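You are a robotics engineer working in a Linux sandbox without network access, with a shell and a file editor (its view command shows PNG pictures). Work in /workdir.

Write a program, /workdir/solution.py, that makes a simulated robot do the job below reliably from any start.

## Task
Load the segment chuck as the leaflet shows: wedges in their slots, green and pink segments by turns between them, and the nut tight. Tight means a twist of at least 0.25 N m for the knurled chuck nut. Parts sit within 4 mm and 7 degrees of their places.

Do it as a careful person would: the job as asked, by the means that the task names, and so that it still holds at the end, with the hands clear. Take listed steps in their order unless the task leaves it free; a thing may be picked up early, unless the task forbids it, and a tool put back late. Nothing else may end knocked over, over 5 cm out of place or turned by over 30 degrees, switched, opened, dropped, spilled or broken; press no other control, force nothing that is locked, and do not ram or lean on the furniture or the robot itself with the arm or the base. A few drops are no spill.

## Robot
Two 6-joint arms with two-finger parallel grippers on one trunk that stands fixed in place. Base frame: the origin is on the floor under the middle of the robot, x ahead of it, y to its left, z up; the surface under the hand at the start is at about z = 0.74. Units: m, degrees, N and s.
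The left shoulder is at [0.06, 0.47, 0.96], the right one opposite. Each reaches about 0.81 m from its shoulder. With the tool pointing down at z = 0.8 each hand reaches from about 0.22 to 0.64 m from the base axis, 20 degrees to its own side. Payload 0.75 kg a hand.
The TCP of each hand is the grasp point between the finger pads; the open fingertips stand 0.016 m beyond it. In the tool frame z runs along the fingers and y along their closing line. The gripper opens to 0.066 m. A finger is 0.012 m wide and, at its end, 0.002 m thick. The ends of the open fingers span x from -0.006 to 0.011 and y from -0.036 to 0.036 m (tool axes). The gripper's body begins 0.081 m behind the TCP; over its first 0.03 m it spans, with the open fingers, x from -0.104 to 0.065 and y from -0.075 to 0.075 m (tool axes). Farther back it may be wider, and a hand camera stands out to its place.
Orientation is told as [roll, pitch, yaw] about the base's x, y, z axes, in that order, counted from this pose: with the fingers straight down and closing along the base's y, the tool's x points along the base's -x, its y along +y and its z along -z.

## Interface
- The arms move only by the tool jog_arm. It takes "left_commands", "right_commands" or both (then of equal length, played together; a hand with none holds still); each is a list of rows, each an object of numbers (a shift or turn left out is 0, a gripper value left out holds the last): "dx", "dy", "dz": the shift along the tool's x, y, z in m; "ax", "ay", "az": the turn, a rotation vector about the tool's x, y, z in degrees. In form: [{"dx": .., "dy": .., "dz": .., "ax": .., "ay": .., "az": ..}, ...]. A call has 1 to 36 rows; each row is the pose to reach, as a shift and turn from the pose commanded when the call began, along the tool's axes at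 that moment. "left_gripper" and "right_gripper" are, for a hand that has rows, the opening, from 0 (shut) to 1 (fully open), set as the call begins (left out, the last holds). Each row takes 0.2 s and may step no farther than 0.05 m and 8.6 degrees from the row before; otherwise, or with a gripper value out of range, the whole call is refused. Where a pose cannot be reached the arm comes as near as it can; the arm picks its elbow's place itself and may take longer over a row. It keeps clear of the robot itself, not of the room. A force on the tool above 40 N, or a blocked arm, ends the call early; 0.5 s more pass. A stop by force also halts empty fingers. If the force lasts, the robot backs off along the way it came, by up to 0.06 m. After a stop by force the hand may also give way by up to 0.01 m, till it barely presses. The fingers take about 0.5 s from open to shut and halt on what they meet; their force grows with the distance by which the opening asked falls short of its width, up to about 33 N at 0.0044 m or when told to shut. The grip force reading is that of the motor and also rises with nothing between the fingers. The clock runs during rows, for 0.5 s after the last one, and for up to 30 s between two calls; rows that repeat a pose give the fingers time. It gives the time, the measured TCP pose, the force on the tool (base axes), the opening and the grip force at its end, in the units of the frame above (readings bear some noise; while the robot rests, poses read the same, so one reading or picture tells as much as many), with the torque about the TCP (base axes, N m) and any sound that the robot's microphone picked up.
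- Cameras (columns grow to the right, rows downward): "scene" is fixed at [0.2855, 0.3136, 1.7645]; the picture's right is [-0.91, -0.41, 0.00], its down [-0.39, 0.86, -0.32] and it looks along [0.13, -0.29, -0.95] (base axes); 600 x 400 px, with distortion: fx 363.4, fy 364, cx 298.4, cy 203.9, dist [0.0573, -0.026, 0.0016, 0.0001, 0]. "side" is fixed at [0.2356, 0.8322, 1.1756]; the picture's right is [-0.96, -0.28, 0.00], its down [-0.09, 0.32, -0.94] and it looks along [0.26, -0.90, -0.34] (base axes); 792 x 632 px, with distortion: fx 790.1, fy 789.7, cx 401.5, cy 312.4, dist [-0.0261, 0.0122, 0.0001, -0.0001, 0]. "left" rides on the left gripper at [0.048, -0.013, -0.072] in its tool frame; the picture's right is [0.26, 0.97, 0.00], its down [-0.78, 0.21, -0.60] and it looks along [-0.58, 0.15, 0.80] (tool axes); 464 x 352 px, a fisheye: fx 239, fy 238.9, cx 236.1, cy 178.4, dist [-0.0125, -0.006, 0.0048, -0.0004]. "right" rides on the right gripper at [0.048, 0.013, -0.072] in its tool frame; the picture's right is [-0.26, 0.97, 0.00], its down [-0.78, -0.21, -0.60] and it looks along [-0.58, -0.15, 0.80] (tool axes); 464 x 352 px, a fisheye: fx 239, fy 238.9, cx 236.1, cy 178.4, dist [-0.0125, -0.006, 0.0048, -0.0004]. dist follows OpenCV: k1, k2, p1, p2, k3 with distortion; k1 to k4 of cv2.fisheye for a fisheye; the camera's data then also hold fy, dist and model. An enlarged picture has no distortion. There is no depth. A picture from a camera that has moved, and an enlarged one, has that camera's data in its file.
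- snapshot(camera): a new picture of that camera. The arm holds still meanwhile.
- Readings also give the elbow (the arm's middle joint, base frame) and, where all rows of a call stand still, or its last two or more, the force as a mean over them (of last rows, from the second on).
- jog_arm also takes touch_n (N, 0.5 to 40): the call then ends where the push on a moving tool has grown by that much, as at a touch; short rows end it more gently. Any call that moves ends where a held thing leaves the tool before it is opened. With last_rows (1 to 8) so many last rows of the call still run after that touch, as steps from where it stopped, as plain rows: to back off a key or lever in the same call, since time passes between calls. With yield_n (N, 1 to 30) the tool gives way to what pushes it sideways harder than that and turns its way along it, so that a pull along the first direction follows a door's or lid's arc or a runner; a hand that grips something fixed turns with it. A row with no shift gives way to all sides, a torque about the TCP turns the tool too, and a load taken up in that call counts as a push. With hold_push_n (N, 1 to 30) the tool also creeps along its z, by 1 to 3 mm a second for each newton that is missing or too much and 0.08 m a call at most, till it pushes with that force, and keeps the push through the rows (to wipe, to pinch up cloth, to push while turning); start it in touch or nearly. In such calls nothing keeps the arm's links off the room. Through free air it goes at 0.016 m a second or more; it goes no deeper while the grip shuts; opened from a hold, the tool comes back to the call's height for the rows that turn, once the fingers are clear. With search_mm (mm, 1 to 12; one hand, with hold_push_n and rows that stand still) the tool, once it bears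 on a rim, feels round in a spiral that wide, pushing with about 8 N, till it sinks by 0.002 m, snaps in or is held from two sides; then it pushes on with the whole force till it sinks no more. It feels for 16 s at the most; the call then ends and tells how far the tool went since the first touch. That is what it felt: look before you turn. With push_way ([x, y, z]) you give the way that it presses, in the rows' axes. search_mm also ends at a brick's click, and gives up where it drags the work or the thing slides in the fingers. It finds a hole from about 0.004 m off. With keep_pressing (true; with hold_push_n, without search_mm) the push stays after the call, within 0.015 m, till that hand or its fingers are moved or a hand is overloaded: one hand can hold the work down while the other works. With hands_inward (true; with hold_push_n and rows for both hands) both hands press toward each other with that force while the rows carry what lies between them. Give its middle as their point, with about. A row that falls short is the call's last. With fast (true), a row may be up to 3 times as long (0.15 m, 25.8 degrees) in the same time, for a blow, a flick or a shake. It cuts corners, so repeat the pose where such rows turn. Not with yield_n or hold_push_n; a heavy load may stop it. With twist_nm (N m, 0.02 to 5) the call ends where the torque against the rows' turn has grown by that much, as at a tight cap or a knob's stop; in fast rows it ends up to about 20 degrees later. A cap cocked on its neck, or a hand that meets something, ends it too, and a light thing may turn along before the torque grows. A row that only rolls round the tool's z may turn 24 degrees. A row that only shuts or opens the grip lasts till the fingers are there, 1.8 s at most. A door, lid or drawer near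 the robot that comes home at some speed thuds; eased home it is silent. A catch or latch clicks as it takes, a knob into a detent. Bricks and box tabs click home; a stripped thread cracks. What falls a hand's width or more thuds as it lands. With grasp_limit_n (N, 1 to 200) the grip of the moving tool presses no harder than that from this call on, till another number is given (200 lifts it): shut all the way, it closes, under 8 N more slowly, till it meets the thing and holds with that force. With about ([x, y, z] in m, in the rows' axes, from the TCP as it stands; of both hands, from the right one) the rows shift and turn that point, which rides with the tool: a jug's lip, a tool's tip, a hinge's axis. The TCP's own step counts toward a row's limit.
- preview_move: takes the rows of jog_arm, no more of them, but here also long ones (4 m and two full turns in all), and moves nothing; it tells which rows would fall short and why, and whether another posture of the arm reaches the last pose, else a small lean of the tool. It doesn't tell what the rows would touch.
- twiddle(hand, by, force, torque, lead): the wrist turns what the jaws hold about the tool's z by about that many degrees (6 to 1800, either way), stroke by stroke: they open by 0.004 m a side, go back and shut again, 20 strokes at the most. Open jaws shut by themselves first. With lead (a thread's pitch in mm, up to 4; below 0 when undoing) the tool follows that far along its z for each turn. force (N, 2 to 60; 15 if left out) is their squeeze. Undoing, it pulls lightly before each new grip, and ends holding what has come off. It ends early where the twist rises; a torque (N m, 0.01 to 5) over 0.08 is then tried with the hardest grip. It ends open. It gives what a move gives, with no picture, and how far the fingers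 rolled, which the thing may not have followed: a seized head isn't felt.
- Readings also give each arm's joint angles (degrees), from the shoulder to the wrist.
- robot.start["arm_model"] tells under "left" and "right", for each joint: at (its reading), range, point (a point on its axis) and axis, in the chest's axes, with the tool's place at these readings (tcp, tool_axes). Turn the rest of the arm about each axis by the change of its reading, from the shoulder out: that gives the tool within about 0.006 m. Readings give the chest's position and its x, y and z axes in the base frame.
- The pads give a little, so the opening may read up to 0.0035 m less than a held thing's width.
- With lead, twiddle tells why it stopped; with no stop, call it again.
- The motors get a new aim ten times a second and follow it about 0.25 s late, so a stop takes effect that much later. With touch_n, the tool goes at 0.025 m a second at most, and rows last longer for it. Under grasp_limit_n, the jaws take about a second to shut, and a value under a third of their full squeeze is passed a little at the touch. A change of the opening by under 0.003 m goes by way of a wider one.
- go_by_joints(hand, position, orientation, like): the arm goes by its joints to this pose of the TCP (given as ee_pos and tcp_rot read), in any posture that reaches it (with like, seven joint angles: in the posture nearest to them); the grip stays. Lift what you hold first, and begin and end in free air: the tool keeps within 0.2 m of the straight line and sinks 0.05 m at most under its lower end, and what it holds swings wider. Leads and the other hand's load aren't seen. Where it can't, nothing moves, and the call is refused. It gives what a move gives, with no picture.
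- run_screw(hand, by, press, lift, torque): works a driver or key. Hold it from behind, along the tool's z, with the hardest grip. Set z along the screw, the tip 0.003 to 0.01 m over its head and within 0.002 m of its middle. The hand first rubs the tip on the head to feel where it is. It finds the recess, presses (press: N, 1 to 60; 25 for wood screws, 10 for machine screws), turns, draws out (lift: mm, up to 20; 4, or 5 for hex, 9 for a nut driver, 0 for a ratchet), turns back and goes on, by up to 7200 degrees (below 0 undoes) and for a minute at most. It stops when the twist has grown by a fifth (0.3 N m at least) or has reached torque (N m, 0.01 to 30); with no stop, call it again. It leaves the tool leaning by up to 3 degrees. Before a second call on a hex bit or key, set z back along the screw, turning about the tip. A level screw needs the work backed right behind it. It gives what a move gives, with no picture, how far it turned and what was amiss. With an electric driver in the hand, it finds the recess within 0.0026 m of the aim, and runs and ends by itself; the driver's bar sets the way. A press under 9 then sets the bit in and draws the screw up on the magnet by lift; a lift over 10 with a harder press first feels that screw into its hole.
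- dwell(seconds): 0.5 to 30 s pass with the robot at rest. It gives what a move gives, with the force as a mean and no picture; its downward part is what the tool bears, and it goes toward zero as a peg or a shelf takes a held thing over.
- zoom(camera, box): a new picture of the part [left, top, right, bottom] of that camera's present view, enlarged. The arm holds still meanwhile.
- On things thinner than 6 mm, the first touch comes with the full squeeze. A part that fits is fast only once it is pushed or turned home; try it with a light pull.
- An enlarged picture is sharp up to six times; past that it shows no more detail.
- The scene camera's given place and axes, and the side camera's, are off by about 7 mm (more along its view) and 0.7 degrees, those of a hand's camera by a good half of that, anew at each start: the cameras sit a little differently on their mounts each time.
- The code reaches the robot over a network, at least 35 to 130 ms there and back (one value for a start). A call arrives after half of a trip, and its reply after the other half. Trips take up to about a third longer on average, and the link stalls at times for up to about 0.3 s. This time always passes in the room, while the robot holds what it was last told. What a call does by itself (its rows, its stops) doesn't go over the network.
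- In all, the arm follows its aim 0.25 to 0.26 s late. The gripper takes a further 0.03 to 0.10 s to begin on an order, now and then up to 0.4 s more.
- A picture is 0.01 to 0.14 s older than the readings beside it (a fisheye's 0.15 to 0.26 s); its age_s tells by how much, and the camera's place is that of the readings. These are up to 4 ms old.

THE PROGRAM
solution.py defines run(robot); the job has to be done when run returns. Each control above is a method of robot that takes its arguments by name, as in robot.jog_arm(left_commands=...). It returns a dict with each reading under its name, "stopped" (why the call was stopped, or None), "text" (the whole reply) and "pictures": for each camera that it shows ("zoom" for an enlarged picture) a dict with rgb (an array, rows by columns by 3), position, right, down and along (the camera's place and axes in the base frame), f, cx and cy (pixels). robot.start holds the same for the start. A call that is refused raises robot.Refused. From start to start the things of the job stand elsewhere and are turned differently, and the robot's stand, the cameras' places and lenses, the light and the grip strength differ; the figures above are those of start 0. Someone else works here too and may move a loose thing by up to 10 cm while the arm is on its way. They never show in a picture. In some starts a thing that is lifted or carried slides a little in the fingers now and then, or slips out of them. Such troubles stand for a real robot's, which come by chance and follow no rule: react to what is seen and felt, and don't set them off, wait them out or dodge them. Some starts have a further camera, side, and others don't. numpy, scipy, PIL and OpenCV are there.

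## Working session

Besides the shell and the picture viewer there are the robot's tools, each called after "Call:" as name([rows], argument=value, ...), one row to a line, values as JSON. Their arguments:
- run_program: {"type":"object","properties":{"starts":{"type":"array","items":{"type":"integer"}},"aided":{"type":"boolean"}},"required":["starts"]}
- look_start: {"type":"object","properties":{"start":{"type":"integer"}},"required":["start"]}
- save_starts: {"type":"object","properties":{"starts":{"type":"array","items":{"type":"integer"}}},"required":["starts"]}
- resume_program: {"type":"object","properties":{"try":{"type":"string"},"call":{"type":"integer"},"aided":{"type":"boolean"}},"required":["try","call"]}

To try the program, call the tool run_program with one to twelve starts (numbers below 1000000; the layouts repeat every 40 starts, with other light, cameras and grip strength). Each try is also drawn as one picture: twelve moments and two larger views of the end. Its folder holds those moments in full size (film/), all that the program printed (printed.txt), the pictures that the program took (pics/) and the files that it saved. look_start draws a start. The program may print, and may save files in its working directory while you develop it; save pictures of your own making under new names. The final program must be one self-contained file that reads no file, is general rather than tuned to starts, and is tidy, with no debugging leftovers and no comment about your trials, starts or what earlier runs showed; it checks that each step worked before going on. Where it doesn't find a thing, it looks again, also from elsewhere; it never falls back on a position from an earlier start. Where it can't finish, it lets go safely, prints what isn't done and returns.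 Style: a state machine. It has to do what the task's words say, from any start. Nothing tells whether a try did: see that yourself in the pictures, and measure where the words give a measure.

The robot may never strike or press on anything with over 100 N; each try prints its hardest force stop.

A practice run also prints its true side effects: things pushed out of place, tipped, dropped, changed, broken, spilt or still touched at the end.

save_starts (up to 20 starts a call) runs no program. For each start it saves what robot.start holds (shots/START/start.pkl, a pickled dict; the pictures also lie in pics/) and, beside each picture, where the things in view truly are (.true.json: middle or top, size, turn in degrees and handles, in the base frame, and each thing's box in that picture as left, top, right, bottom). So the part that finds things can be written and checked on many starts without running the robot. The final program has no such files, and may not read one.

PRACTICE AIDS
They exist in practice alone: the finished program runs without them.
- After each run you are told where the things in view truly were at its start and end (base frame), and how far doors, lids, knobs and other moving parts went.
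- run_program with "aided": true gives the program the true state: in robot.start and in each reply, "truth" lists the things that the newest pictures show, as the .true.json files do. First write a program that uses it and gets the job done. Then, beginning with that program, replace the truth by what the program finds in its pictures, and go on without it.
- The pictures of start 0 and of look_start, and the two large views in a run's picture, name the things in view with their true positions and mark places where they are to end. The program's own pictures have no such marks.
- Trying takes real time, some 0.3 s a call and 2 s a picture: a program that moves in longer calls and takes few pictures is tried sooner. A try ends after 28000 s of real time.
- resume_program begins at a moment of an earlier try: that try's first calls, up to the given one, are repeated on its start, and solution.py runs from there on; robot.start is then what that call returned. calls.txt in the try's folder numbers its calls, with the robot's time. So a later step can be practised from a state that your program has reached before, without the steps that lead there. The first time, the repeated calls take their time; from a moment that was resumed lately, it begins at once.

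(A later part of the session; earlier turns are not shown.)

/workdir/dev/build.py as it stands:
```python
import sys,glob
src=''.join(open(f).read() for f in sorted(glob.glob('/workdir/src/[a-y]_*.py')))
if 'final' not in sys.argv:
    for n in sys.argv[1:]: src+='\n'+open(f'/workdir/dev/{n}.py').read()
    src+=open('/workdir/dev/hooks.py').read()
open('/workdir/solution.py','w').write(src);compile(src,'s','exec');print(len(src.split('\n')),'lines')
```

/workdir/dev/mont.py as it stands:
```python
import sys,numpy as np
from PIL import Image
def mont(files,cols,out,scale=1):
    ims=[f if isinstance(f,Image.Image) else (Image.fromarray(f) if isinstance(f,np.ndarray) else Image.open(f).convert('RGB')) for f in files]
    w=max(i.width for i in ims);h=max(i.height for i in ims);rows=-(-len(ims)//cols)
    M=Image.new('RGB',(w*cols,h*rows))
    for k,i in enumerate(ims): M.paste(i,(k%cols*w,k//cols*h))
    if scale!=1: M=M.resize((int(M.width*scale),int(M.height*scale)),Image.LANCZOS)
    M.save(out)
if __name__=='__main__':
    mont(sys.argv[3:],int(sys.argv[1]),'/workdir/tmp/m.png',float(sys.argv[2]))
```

```bash
cd /workdir && P=runs/040_start366/pics; ls $P | grep right.png | tail -62 | head -14 | tr '\n' ' '; ls $P | grep '^1[0-9][0-9][0-9]_right.png' | tr '\n' ' '; python3 dev/mont.py 4 1.0 $P/{752,758,762,774,801,805,812,853,903,914,924,999}_right.png
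```

```text
669_right.png 671_right.png 679_right.png 682_right.png 684_right.png 689_right.png 691_right.png 696_right.png 699_right.png 702_right.png 723_right.png 725_right.png 727_right.png 748_right.png 1005_right.png 1011_right.png 1016_right.png 1021_right.png 1026_right.png 
```

View /workdir/tmp/m.png

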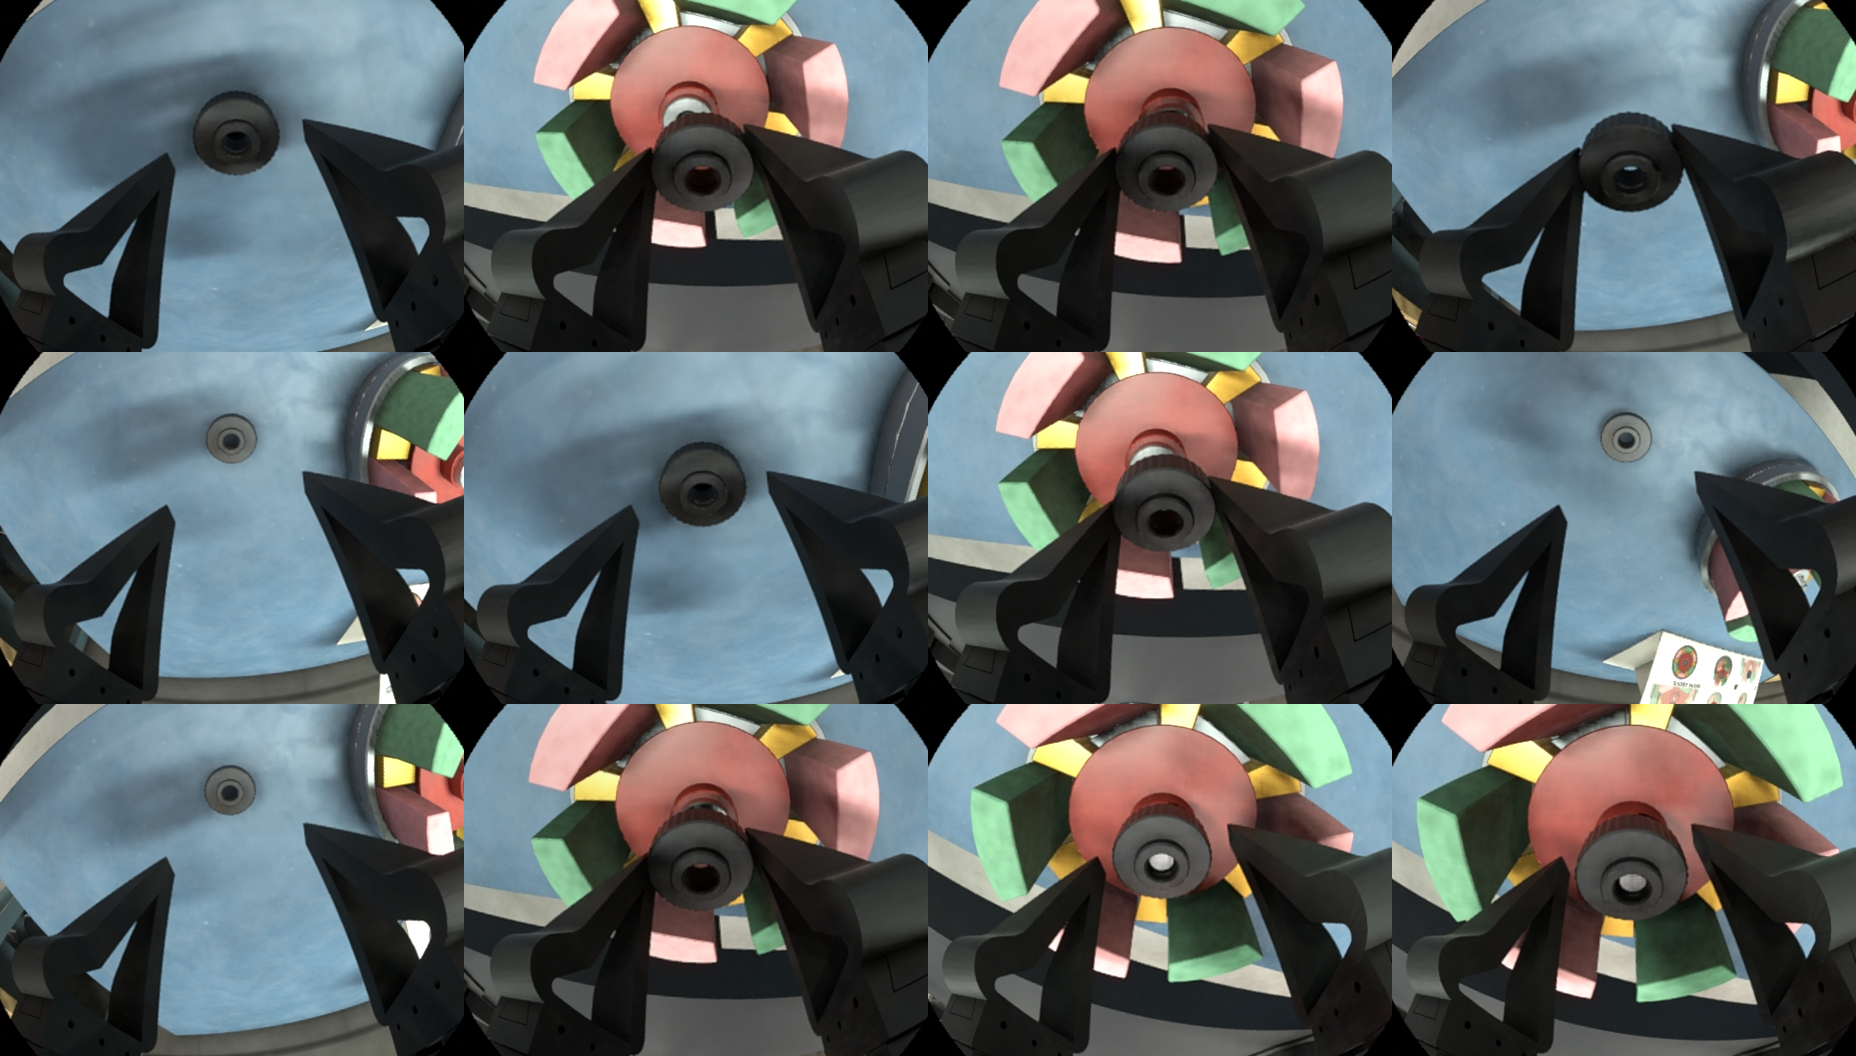

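```bash
cd /workdir; python3 dev/build.py lim; n=$(grep -n "== start_nut" runs/039_start358/out.txt | cut -d: -f1); sed -n "$((n-4)),\$p" runs/039_start358/out.txt | grep -v "== \|look\|found\|truth\|seated" | sed 's/dq \[[^]]*\] eq \[[^]]*\]//' | cut -c1-130 | head -60
```

```text
2445 lines
    mv c601 5r to [354.2  -2.9 120.9] err [-0.5 -0.3 -0.3]  F [0.7, 0.3, 0.0] g 40.1 foot 98.8
    mv c603 5r to [354.3  -2.3 115.4] err [-0.2  0.2  6.3]  F [-0.6, -0.6, 9.4] g 40.1 foot 93.3
    roll c604 311 q5 165 twist 0.08 g 40.1 F [-0.4 -0.4  7.5] False
    mv c605 4r to [355.   -3.8 113.4] err [-0.1 -0.2 -7.9]  F [3.5, 5.3, -17.1] g 40.1 foot 91.3
    roll c608 -330 q5 -165 twist -0.01 g 57.2 F [-1.2 -0.5 -0.5] False
    mv c610 4r to [356.   -0.8 108.1] err [0.7 0.9 2.7]  F [-3.4, -6.1, -0.1] g 57.2
    mv c611 2r to [356.1  -2.1 105. ] err [ 0.8 -0.4 -0.4]  F [0.7, 1.1, 0.9] g 57.2
    roll c613 329 q5 165 twist 0.09 g 40.2 F [0.9 0.5 1.3] False
    roll c615 -330 q5 -164 twist -0.04 g 57.1 F [-3.1 -5.8 -0.3] False
    mv c617 2r to [354.1  -1.8 103.1] err [-1.2 -0.2 -0.7]  F [-1.1, -3.0, -1.5] g 57.1
    roll c619 329 q5 164 twist 0.08 g 39.8 F [-0.9 -1.5  0.1] False
    roll c621 -330 q5 -164 twist -0.04 g 57.0 F [-0.6 -1.3  0. ] False
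    mv c623 2r to [356.   -0.9 104.4] err [0.7 0.6 2.1]  F [1.5, 2.5, 0.1] g 57.0
    roll c625 330 q5 164 twist 0.08 g 40.2 F [1.  0.5 0.3] False
    roll c627 -329 q5 -164 twist -0.05 g 57.4 F [-2.1 -3.8 -0.7] False
    mv c629 2r to [354.8  -0.3 102.2] err [-0.4  1.2  1.6]  F [-1.7, -2.5, 0.2] g 57.4
    mv c630 2r to [356.1  -2.1 100.7] err [ 0.9 -0.6  0.1]  F [-0.9, -1.8, 0.3] g 57.4
    roll c632 329 q5 165 twist 0.07 g 40.3 F [-1.4 -3.7  1. ] False
    roll c634 -330 q5 -165 twist -0.01 g 57.2 F [1.8 3.6 1.1] False
    roll c637 330 q5 164 twist 0.12 g 39.8 F [ 0.8 -0.3  0.5] False
    roll c639 -329 q5 -164 twist -0.05 g 57.3 F [0.9 0.5 0.2] False
  !! call 642 stopped in row 13 (right hand): the torque grew by the amount asked; the commanded pose is now the measured one []
    roll c642 329 q5 67 twist -0.34 g 40.2 F [ 0.4  0.  -0.6] True
    roll c644 -231 q5 -165 twist -0.03 g 57.2 F [-0.9 -1.5 -0.5] False
    roll c647 4 q5 -162 twist 0.32 g 41.2 F [ 1.6 -0.1  0.6] False
    roll c648 4 q5 -158 twist 0.44 g 41.2 F [2.2 1.9 0.9] False
    roll c649 4 q5 -154 twist 0.42 g 41.2 F [-0.2 -1.   0.1] False
    roll c650 4 q5 -150 twist 0.41 g 41.4 F [-0.7 -2.4  0.1] False
    roll c651 4 q5 -146 twist 0.26 g 41.5 F [0.9 0.2 0.1] False
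    roll c652 4 q5 -142 twist 0.28 g 41.1 F [ 0.1 -1.  -0.4] False
    roll c653 4 q5 -137 twist 0.09 g 40.7 F [2.1 3.3 5. ] False
    roll c654 4 q5 -134 twist 0.16 g 40.2 F [0.3 0.9 2.1] False
    mv c657 7r to [354.4  -4.4 133.7] err [-0.3 -1.3 -3. ]  F [0.1, -0.1, -1.4] g 57.4
    mv c660 41r to [ 242.8 -636.8  244.1] err [12.8  2.6 -7.6]  F [-1.0, 1.8, -0.7] g 57.4
Done: the nut is tight at 0.35 N m.
END pgpgpg [1.7 1. ] ok
```

Call:
run_program(starts=[366], aided=true)

```text
start 366: the program ran to its end; ended at 1049 s after 671 calls; force stops 0; side effects: none; picture: runs/041_start366/film.png
truly, at the start (base frame, m): chuck body middle [0.369, 0.055, 0.787], turned 82.0 degrees; brass wedge middle [0.544, -0.106, 0.755], turned -60.0 degrees; coarse grinding segment middle [0.509, 0.254, 0.782], turned -160.0 degrees; brass wedge middle [0.49, -0.234, 0.755], turned -48.0 degrees; fine grinding segment middle [0.405, 0.225, 0.782], turned -158.0 degrees; brass wedge middle [0.541, -0.327, 0.755], turned 25.0 degrees; coarse grinding segment middle [0.519, 0.34, 0.782], turned -168.0 degrees; brass wedge middle [0.408, -0.152, 0.755], turned -10.0 degrees; fine grinding segment middle [0.457, 0.339, 0.782], turned 30.0 degrees; brass wedge middle [0.396, -0.214, 0.755], turned -22.0 degrees; coarse grinding segment middle [0.507, 0.437, 0.782], turned -88.0 degrees; brass wedge middle [0.372, -0.319, 0.755], turned -47.0 degrees; fine grinding segment middle [0.408, 0.47, 0.782], turned -149.0 degrees; clamp plate middle [0.289, 0.333, 0.753], turned -66.0 degrees; thrust collar middle [0.486, -0.121, 0.744], turned 169.0 degrees; knurled chuck nut middle [0.269, -0.135, 0.749], turned 129.0 degrees
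truly, at the end (base frame, m): chuck body middle [0.341, -0.006, 0.787], turned 80.0 degrees; brass wedge middle [0.352, 0.057, 0.771], turned 81.0 degrees; coarse grinding segment middle [0.291, -0.066, 0.798], turned -130.0 degrees; brass wedge middle [0.33, -0.069, 0.771], turned -99.0 degrees; fine grinding segment middle [0.264, 0.005, 0.798], turned 170.0 degrees; brass wedge middle [0.292, 0.035, 0.771], turned 140.0 degrees; coarse grinding segment middle [0.417, -0.019, 0.798], turned -10.0 degrees; brass wedge middle [0.401, 0.016, 0.771], turned 20.0 degrees; fine grinding segment middle [0.368, -0.078, 0.798], turned -69.0 degrees; brass wedge middle [0.39, -0.047, 0.771], turned -39.0 degrees; coarse grinding segment middle [0.314, 0.066, 0.798], turned 111.0 degrees; brass wedge middle [0.28, -0.029, 0.771], turned -159.0 degrees; fine grinding segment middle [0.391, 0.053, 0.798], turned 49.0 degrees; clamp plate middle [0.34, -0.006, 0.799], turned 85.0 degrees; thrust collar middle [0.34, -0.006, 0.816], turned 160.0 degrees; knurled chuck nut middle [0.341, -0.006, 0.83], turned -80.0 degrees
ouble: the right arm stopped in row 27 (right hand): the held thing left the tool; the c; Trouble: the wedge does not show as it should.; Done: the nut is tight at 0.42 N m.; END gpgpgp [2.5 1. ] ok;
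```

```bash
cd /workdir && python3 dev/build.py final && md5sum solution.py tmp/final_v12.py && wc -l solution.py && grep -n "def " src/k_job.py
```

```text
2279 lines
de0efa4495a321dfe1a9b2378f82cdc9  solution.py
de0efa4495a321dfe1a9b2378f82cdc9  tmp/final_v12.py
2278 solution.py
18:def facing(arm, point):
24:def at_height(T, height):
31:    def __init__(self, robot):
50:    def run(self, state):
60:    def report(self):
71:    def park(self, arm):
77:    def travel(self, arm, goal, gap=None):
87:    def expect(self, arm, body):
93:    def overlook(self, arm, point, turn, back, height):
101:    def let_go(self, arm, gap, rise):
110:    def survey(self):
126:    def search(self):
154:    def calibrate(self):
167:    def plan(self):
194:    def plan_lane(self):
206:    def take(self):
239:    def push(self):
247:    def drag(self):
268:    def seat(self):
272:        def aim(height, aside=0.0):
275:        def best_pose():
279:        def foot():
282:        def swivel():
325:    def press_home(self, arm, goal):
336:    def set_down(self):
346:        def aim(height):
364:    def start_nut(self):
380:    def reach_nut(self):
390:    def grip_nut(self):
404:    def turn_nut(self):
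417:    def tighten(self):
432:    def finish(self):
441:    def rest(self):
446:    def recover(self):
464:def run(robot):
```

```bash
cd /workdir && sed -n '/def start_nut/,/def finish/p' src/k_job.py; sed -n '/def finish/,$p' src/k_job.py
```

```text
    def start_nut(self):
        """Turns the nut on to its thread, and tries it with a light pull."""
        arm, bench = self.pick.arm, self.bench
        before = arm.q[5]
        if arm.roll(STROKE - before, ROLL / 2, 2 * SNUG):
            arm.roll(before - arm.q[5], ROLL / 2)
        low = arm.tool
        arm.follow(arm.path([shifted(low, UP * 0.008)], SLOW))
        if (arm.tool - low)[2, 3] > 0.0045 and arm.force[2] > -10:
            arm.move(shifted(arm.tool, UP * 0.012))
            raise Trouble("the nut did not take the thread")
        arm.relax()
        bench.seated["nut", 0] = arm.load.at(at_height(bench.chuck.T, (low @ arm.load.T)[2, 3] - TABLE_Z - MM))
        arm.load = None
        return self.grip_nut

    def reach_nut(self):
        nut = self.bench.seated["nut", 0]
        poses = [pose(nut.T[:3, 3] + UP * 0.05, facing(arm, nut.middle)) for arm in self.arms]
        arm, goal = min(zip(self.arms, poses), key=lambda pair: pair[0].strain(pair[1]))
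        self.pick = Pick(0, arm, nut, None, None, ("nut", 0))
        self.travel(arm, goal, NUT_OPENING)
        arm.move(goal)
        self.expect(arm, nut)
        return self.grip_nut

    def grip_nut(self):
        arm, nut = self.pick.arm, self.bench.seated["nut", 0]
        arm.grip(NUT_OPENING)
        arm.roll(-STROKE - arm.q[5], ROLL)
        self.expect(arm, nut)
        goal = pose(nut.T[:3, 3] + UP * NUT_GRIP, rot(np.cross(arm.tool[:3, 2], -UP)) @ arm.tool[:3, :3])
        arm.settle(goal, 1.5 * MM, tries=3)
        if arm.miss(goal) > 3.5 * MM:
            raise Trouble("the fingers did not get round the nut")
        arm.grip(0)
        if not 0.035 < arm.gap < 0.046:
            raise Trouble("the fingers did not close on the nut")
        return self.tighten if self.snug else self.turn_nut

    def turn_nut(self):
        """One stroke of the wrist, which ends early where the nut comes down on the collar."""
        arm, nut = self.pick.arm, self.bench.seated["nut", 0]
        before = arm.q[5]
        self.snug = arm.roll(STROKE - before, ROLL, SNUG)
        nut.T = shifted(nut.T, -UP * PITCH * (arm.q[5] - before) / (2 * np.pi))
        self.strokes += 1
        if self.strokes > 16:
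            return self.finish
        if not self.snug:
            self.idle_twists.append(arm.twist)
        return self.grip_nut

    def tighten(self):
        """Turns in small steps until the twist is ample or the fingers slip."""
        arm = self.pick.arm
        idle = np.clip(np.median(self.idle_twists or [0.12]), 0.05, 0.2)
        twists, peaks = [0.0], [0.0]
        while peaks[-1] < AMPLE and len(peaks) < 40 and (len(peaks) < 8 or peaks[-1] > peaks[-6] + 0.02):
            arm.roll(4 * DEG, 3 * DEG)
            twists.append(arm.twist - idle)
            peaks.append(max(peaks[-1], np.mean(twists[-2:])))
        arm.relax()
        self.twist = max(self.twist, peaks[-1])
        self.snug = peaks[-1] > SNUG
        self.strokes += 1
        return self.finish if self.twist > ENOUGH or self.strokes > 16 else self.grip_nut

    def finish(self):
    def finish(self):
        arm, nut = self.pick.arm, self.bench.seated["nut", 0]
        self.let_go(arm, NUT_OPENING, 0.04)
        self.expect(arm, nut)
        if nut.T[2, 3] > TABLE_Z + COLLAR_TOP + 0.004:
            self.twist = 0.0
        self.finished = True
        return self.survey

    def rest(self):
        for arm in self.arms:
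            self.park(arm)
        return None

    def recover(self):
        """Puts down what a hand still holds, frees the hands and takes stock anew."""
        bench = self.bench
        for arm in self.arms:
            arm.read(self.robot.dwell(seconds=0.5))
            self.unsure |= bool(bench.seated) and norm((arm.tool[:3, 3] - bench.chuck.middle)[:2]) < 0.2
            if arm.load and arm.gap > 0.006:
                bench.mishaps.append(arm.tool)
                part = arm.load.at(arm.tool @ arm.load.T)
                if part.bottom > TABLE_Z + 0.003 and not bench.place_of(part) and self.tries < MOST_TRIES + 3:
                    arm.move(shifted(arm.tool, UP * 0.03))
                    return self.set_down
                bench.add(part)
            if not arm.parked:
                self.let_go(arm, max(arm.gap + 0.009 * arm.shut, 0.02), 0.03)
        return self.survey


def run(robot):
    job = Job(robot)
    job.run(job.survey)
```

```bash
cd /workdir && sed -n 1,365p src/k_job.py
```

```text
# ---------------------------------------------------------------- the job

DRAG_PULL, DRAG_LIFT = 9.0, 7.0
STROKE, ROLL = 165 * DEG, 24 * DEG      # the wrist's way to either side, and its turn in a row
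PITCH = 1.75 * MM
NUT_GRIP, NUT_OPENING = 0.014, 0.057    # the TCP's height over the nut's foot, and the gap that clears it
SNUG, TIGHT, ENOUGH, AMPLE = 0.15, 0.25, 0.33, 0.42   # twists on the nut, N m
MOST_SWIVEL = 15 * DEG                  # a part that has turned farther in the fingers is taken anew
CHECKPOINTS = ORDER.index("green"), ORDER.index("plate")   # with so many parts in, all seats are looked over
MOST_TRIES = 18
FULL_TRUST = 3
STANCES = [((-32, 32), 0.11), ((-65, 10), 0.05), ((65, -10), 0.05)]   # two turns of a hand, and how far back it stands
FIRST_LOOKS = [(25, 0.11), (-25, 0.11), (0, 0.07), (50, 0.08), (-50, 0.08)]
SWEEP = [np.array([x, y, TABLE_Z]) for y in (0.45, 0.15, -0.15, -0.45) for x in (0.36, 0.60)]
RETRY_OFFSETS = np.array([(0, 0, 0), (0, 0, 0), (0.5, 0.8, 0), (0.5, -0.8, 0), (-0.8, 0, 0)]) * MM


def facing(arm, point):
    """The tool's axes with the fingers down and the camera looking toward a point."""
    way = point - arm.chain.shoulder
    return rot(UP * np.arctan2(way[1], way[0])) * (-1, 1, -1)


def at_height(T, height):
    return shifted(T, UP * (TABLE_Z + height - T[2, 3]))


class Job:
    """The state machine: each state does one step, checks it and gives the next state."""

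    def __init__(self, robot):
        self.robot = robot
        self.arms = [Arm(robot, side) for side in ("left", "right")]
        self.bench = Bench()
        self.lost = True          # whether the chuck is still to be found
        self.unsure = False       # whether the seated parts want a closer look
        self.viewpoints = []
        self.inspected = False
        self.pick = None
        self.spot = None
        self.drags = 0
        self.progress = 0         # the most parts that have been in place
        self.tries = 0            # picks and troubles since then
        self.strokes = 0
        self.idle_twists = []
        self.snug = False
        self.twist = 0.0          # the most that the nut has been tightened with, once it was down
        self.finished = False

    def run(self, state):
        while state and self.tries < MOST_TRIES + 6:
            try:
                state = state()
            except Exception as trouble:   # whatever it is, the hands are first freed safely
                print(f"Trouble: {trouble}.")
                self.tries += 1
                state = self.recover
        self.report()

    def report(self):
        placed = Counter(part.kind for part in self.bench.seated.values())
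        undone = [f"{count} {kind} not in place" for kind, count in (Counter(ORDER) - placed).items()]
        if not self.finished or self.twist < TIGHT:
            undone.append("nut not tight")
        if self.unsure:
            undone.append("not every seat is confirmed")
        print("Not done: " + ", ".join(undone) if undone else f"Done: the nut is tight at {self.twist:.2f} N m.")

    # -- steps that the states share

    def park(self, arm):
        if not arm.parked:
            spot = arm.chain.shoulder + (0.17, np.sign(arm.chain.shoulder[1]) * 0.17, 0.03)
            arm.move(*route(arm, self.bench, pose(spot, facing(arm, spot))), stride=FAST)
            arm.parked = True

    def travel(self, arm, goal, gap=None):
        """Goes to over the goal; the fingers are set only once they are clear of everything."""
        for other in self.arms:
            if other is not arm:
                self.park(other)
        way = route(arm, self.bench, goal)
        if gap is not None and len(way) > 1:
            arm.move(way.pop(0), stride=FAST)
        arm.move(*way, stride=FAST, gap=gap)

    def expect(self, arm, body):
        if not look(arm, self.bench, body):
            arm.trust -= 1
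            raise Trouble(f"the {body.kind} does not show as it should")
        arm.trust = FULL_TRUST

    def overlook(self, arm, point, turn, back, height):
        """Brings the open hand to where its camera looks down at a point."""
        R = rot(UP * turn) @ facing(arm, point)
        goal = at_height(pose(point + R[:, 0] * back, R), height)
        while arm.solve(goal)[1] < 0.04:
            goal = shifted(goal, facing(arm, goal[:3, 3])[:, 0] * 0.01)
        self.travel(arm, goal, OPEN)

    def let_go(self, arm, gap, rise):
        if arm.load:
            self.bench.handled = arm.load.at(arm.tool @ arm.load.T)
        arm.grip(gap)
        arm.load = None
        arm.move(shifted(arm.tool, UP * rise))

    # -- states

    def survey(self):
        """Takes stock with the scene camera, and notes where a hand's camera should look for what it misses."""
        bench = self.bench
        for arm in self.arms:
            self.park(arm)
        view = top_view(self.robot)
        sight = Sight(view, view.told)
        bench.edge, bench.leaflet, bench.loose = sight.near_edge(), sight.find_leaflet(), []
        sight.cover(bench.leaflet, 10)
        self.lost = not sight.find_chuck(bench)
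        self.unsure |= not self.lost and min(sight.seats(bench).values(), default=1) < FOUND
        hints = find_parts([sight], bench) + ([bench.chuck.middle] if self.unsure else [])
        self.viewpoints = [(point, *stance) for stance in STANCES for point in hints[:3]]
        self.viewpoints += [(point, *STANCES[0]) for point in [body.middle for body in bench.bodies()[:1]] + SWEEP]
        return self.search

    def search(self):
        """Looks from two sides with a hand's camera at the next viewpoint, as long as anything is amiss."""
        bench = self.bench
        if not self.lost and min(arm.trust for arm in self.arms) <= 0:
            return self.calibrate
        if not self.viewpoints or not (self.lost or self.unsure or bench.missing()) or self.tries > MOST_TRIES:
            return self.plan
        point, turns, back = self.viewpoints.pop(0)
        arm = min(self.arms, key=lambda arm: norm(point - arm.chain.shoulder))
        shots, steady = [], True
        for turn in turns:
            self.overlook(arm, point, turn * DEG, back, 0.17)
            view = arm.picture()
            steady &= look(arm, bench, view=view)
            shots.append((view, arm.camera))
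        sights = [Sight(*shot) for shot in shots]
        if self.lost:
            sights[0].cover(bench.leaflet, 10)
            self.lost = not sights[0].find_chuck(bench)
            return self.search
        self.viewpoints[:0] = [(hint, *STANCES[1]) for hint in find_parts(sights, bench)[:1]
                               if turns is STANCES[0][0] and norm(hint - point) < 0.25]
        if self.unsure and steady and not bench.missing() and norm(point - bench.chuck.middle) < 0.01:
            self.unsure = False
            if ("plate", 0) not in bench.seated:
                review_seats(shots, bench)
        return self.search

    def calibrate(self):
        """Lets a hand look at the chuck from two sides, which shows how far its readings are off."""
        arm, chuck = min(self.arms, key=lambda arm: arm.trust), self.bench.chuck
        arm.forget()
        good = 0
        for turn, back in FIRST_LOOKS:
            self.overlook(arm, chuck.middle, turn * DEG, back, 0.15 if good else 0.19)
            good += look(arm, self.bench, chuck)
            if good == 2:
                arm.trust = FULL_TRUST
                return self.search
        raise Trouble("the chuck does not show as it should")

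    def plan(self):
        bench = self.bench
        kind = bench.next_kind()
        self.tries = 0 if len(bench.seated) > self.progress else self.tries + 1
        self.progress = max(self.progress, len(bench.seated))
        if self.finished or self.tries > MOST_TRIES:
            return self.rest
        if self.lost:
            raise Trouble("the chuck is not found")
        if kind is None:
            return self.reach_nut
        bench.lane = []
        if self.tries > MOST_TRIES / 2:
            bench.handled = None
        self.pick = cheapest(stray_pick(bench, self.arms, part) for part in bench.loose if not bench.stands_free(part))
        if not self.pick and len(bench.seated) in CHECKPOINTS and not self.inspected:
            self.inspected = self.unsure = True
            return self.survey
        if not self.pick and not bench.seated and self.drags < 3:
            self.pick = self.plan_lane()
        self.pick = (self.pick or plan_pick(bench, self.arms, kind)
                     or cheapest(push_pick(bench, self.arms, part) for part in bench.loose if part.kind == kind)
                     or clearing_pick(bench, self.arms, kind))
        if not self.pick:
            raise Trouble(f"no {kind} is found within reach")
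        return self.take

    def plan_lane(self):
        """The pick that slides the empty chuck within both arms' reach, or clears its way, if there is need."""
        bench = self.bench
        self.spot, pick, in_way = plan_drag(bench, self.arms)
        if in_way:
            way = self.spot - bench.chuck.T[:3, 3]
            bench.lane = [bench.chuck.at(shifted(bench.chuck.T, way * k / 4)) for k in range(1, 5)]
            pick = relay_pick(bench, self.arms, in_way[0])
        if not pick:
            bench.lane = []
        return pick

    def take(self):
        bench, (_, arm, part, hold, width, _) = self.bench, self.pick
        bench.handled = part
        top = TABLE_Z + RIM_TOP if part is bench.chuck else apply(part.T, part.shape.corners)[:, 2].max()
        over = UP * (top + 0.012 - apply(part.T @ hold, hand_points(width))[:, 2].min())
        self.travel(arm, shifted(part.T @ hold, over + UP * 0.02), opening(width))
        self.expect(arm, part)
        for _ in range(3):
            arm.move(shifted(part.T @ hold, over), stride=FAST)
            self.expect(arm, part)
            if arm.miss(arm.within_reach(shifted(part.T @ hold, over)), PAD) < 4 * MM:
                break
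        goal = part.T @ hold
        arm.settle(arm.within_reach(shifted(goal, over)), min(2.5 * MM, (opening(width) - width) / 3), PAD)
        if arm.sink(goal) < 0.007:
            arm.settle(goal, 1.3 * MM, PAD)
        if arm.miss(goal, PAD) > 3.5 * MM:
            bench.mishaps.append(goal)
            raise Trouble(f"the fingers did not get round the {part.kind}")
        if width == 0:
            return self.push
        arm.grip(0)
        if not max(width - 0.017, 0.003) < arm.gap < width + 0.008:
            raise Trouble(f"the fingers did not close on the {part.kind}")
        if part is bench.chuck:
            return self.drag
        bench.remove(part)
        arm.carry(part.at(part.T @ hold @ inverse(squared(part.kind, hold))), apply(hold, PAD))
        arm.move(shifted(arm.tool, UP * 0.022))
        if arm.gap < 0.006:
            raise Trouble(f"the {part.kind} slipped out of the fingers")
        return self.seat if self.pick.place else self.set_down

    def push(self):
        arm, part = self.pick.arm, self.pick.part
        way = unit((part.middle - apply(arm.tool, PAD)) * (1, 1, 0))
        self.bench.mishaps.append(arm.tool)
        arm.follow(arm.path([shifted(arm.tool, way * PUSH)], SLOW))
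        arm.move(shifted(arm.tool, UP * 0.03 - way * 0.01))
        return self.survey

    def drag(self):
        """Pulls the chuck along its lane, easing its weight; the motors lead by what the pull bends the arm."""
        arm, bench = self.pick.arm, self.bench
        self.drags += 1
        start = arm.tool
        way = self.spot - bench.chuck.T[:3, 3]
        lead = arm.chain.jacobian(arm.q)[:3].T @ ((unit(way) * DRAG_PULL + UP * DRAG_LIFT) @ start[:3, :3]) / STIFFNESS
        for _ in range(int(norm(way) / 0.02) + 4):
            done = (arm.tool - start)[:3, 3] @ unit(way)
            if done > norm(way) - 0.006 or abs(lead[0]) > 6.5 * DEG:
                break
            try:
                arm.follow(arm.path([shifted(start, unit(way) * min(done + 0.022, norm(way)))], SLOW), lead=lead)
            except Trouble:
                break
            lead = arm.command - arm.q - arm.sag - arm.play * arm.way
        bench.chuck.T = shifted(bench.chuck.T, (arm.tool - start)[:3, 3] * (1, 1, 0))
        arm.relax()
        self.let_go(arm, 0.026, 0.03)
        return self.survey

    def seat(self):
        bench, arm, name = self.bench, self.pick.arm, self.pick.place
        place = PLACES[name]

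        def aim(height, aside=0.0):
            return at_height(goal @ pose(offset + X * aside), height) @ inverse(arm.load.T)

        def best_pose():
            cost, poses = seating_costs(bench, arm, name, inverse(arm.load.T)[None], np.array([self.pick.width]))
            return poses[0] if np.isfinite(cost[0]) else None

        def foot():
            return (arm.tool @ arm.load.T)[2, 3] - TABLE_Z

        def swivel():
            return norm(difference(inverse(self.pick.tool), arm.load.T)[3:])

        for attempt, offset in enumerate(RETRY_OFFSETS):
            goal = best_pose()
            if goal is None:
                break
            if attempt == 0:
                self.travel(arm, aim(place.hover + 0.012, place.aside))
            else:
                arm.move(shifted(arm.tool, UP * (place.hover + 0.004 - foot())))
            for _ in range(4):
                self.expect(arm, bench.chuck)
                hover = aim(place.hover, place.aside)
                if swivel() > MOST_SWIVEL or arm.miss(arm.within_reach(hover), arm.load.T[:3, 3]) < 3 * MM:
                    break
                arm.move(hover)
            if swivel() > MOST_SWIVEL or best_pose() is None:
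                break
            if name[0] not in ROUND:
                goal = bench.place_pose(name)
            arm.move(*[aim(place.gate + 0.0035, place.aside)] * (place.aside != 0), aim(place.gate))
            self.expect(arm, bench.chuck)
            for _ in range(3):
                if arm.miss(aim(min(foot(), place.gate + MM)), arm.load.T[:3, 3]) > 0.7 * MM:
                    lower = min(foot() - 0.7 * MM, place.gate)
                    arm.move(aim(lower if lower > place.ledges[0] + MM else place.gate))
            if name[0] == "nut":
                arm.sink(aim(STUD_TOP - 0.007))
                return self.start_nut
            entered = all(arm.sink(aim(ledge - 0.0055), 0.003) < 0.0035 for ledge in place.ledges)
            if entered and self.press_home(arm, goal):
                part = bench.seated[name] = arm.load.at(goal)
                self.inspected = False
                self.let_go(arm, arm.gap + 0.009, 0.035)
                if not (look(arm, bench, part) and bench.place_of(part)):
                    del bench.seated[name]
                    raise Trouble(f"the {part.kind} does not show in its place")
                return self.plan
        arm.move(shifted(arm.tool, UP * (place.hover + 0.004 - foot())))
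        self.unsure = True
        return self.set_down

    def press_home(self, arm, goal):
        """Lowers the held part straight down until it stands; tells whether it has got to the goal's height."""
        for _ in range(3):
            left = (arm.tool @ arm.load.T - goal)[2, 3]
            arm.follow(arm.path([shifted(arm.tool, -UP * (max(left, 0) + 0.004))], SLOW))
            left = (arm.tool @ arm.load.T - goal)[2, 3]
            if arm.bears or -1.5 * MM < left < MM:
                break
            arm.hang_free()
        return left < 0.0045

    def set_down(self):
        """Stands the held part on a free spot. If this hold allows none, the hand returns to where it took the part."""
        bench, arm = self.bench, self.pick.arm
        staging = Staging(bench, self.arms, arm.load.at(arm.tool @ arm.load.T))
        goal = landing = staging.best(arm, inverse(arm.load.T), arm.gap)[1]
        if goal is None:
            goal = self.pick.part.T
            landing = goal @ self.pick.tool @ arm.load.T
            landing = shifted(landing, UP * (self.pick.part.bottom - arm.load.at(landing).bottom))

        def aim(height):
            return shifted(landing, UP * height) @ inverse(arm.load.T)

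        self.travel(arm, aim(0.03))
        look(arm, bench)
        arm.move(aim(0.012))
        look(arm, bench)
        arm.settle(aim(0.010), 2 * MM)
        if arm.sink(aim(-0.004)) < 0.002:
            arm.sink(shifted(arm.tool, -UP * 0.006))
        if arm.force[2] > 2 * TOUCH:
            arm.relax()
        part = arm.load.at(goal)
        bench.loose.append(part)
        self.let_go(arm, arm.gap + 0.016, 0.04)
        self.expect(arm, part)
        return self.survey if self.unsure else self.plan

    def start_nut(self):
        """Turns the nut on to its thread, and tries it with a light pull."""
```

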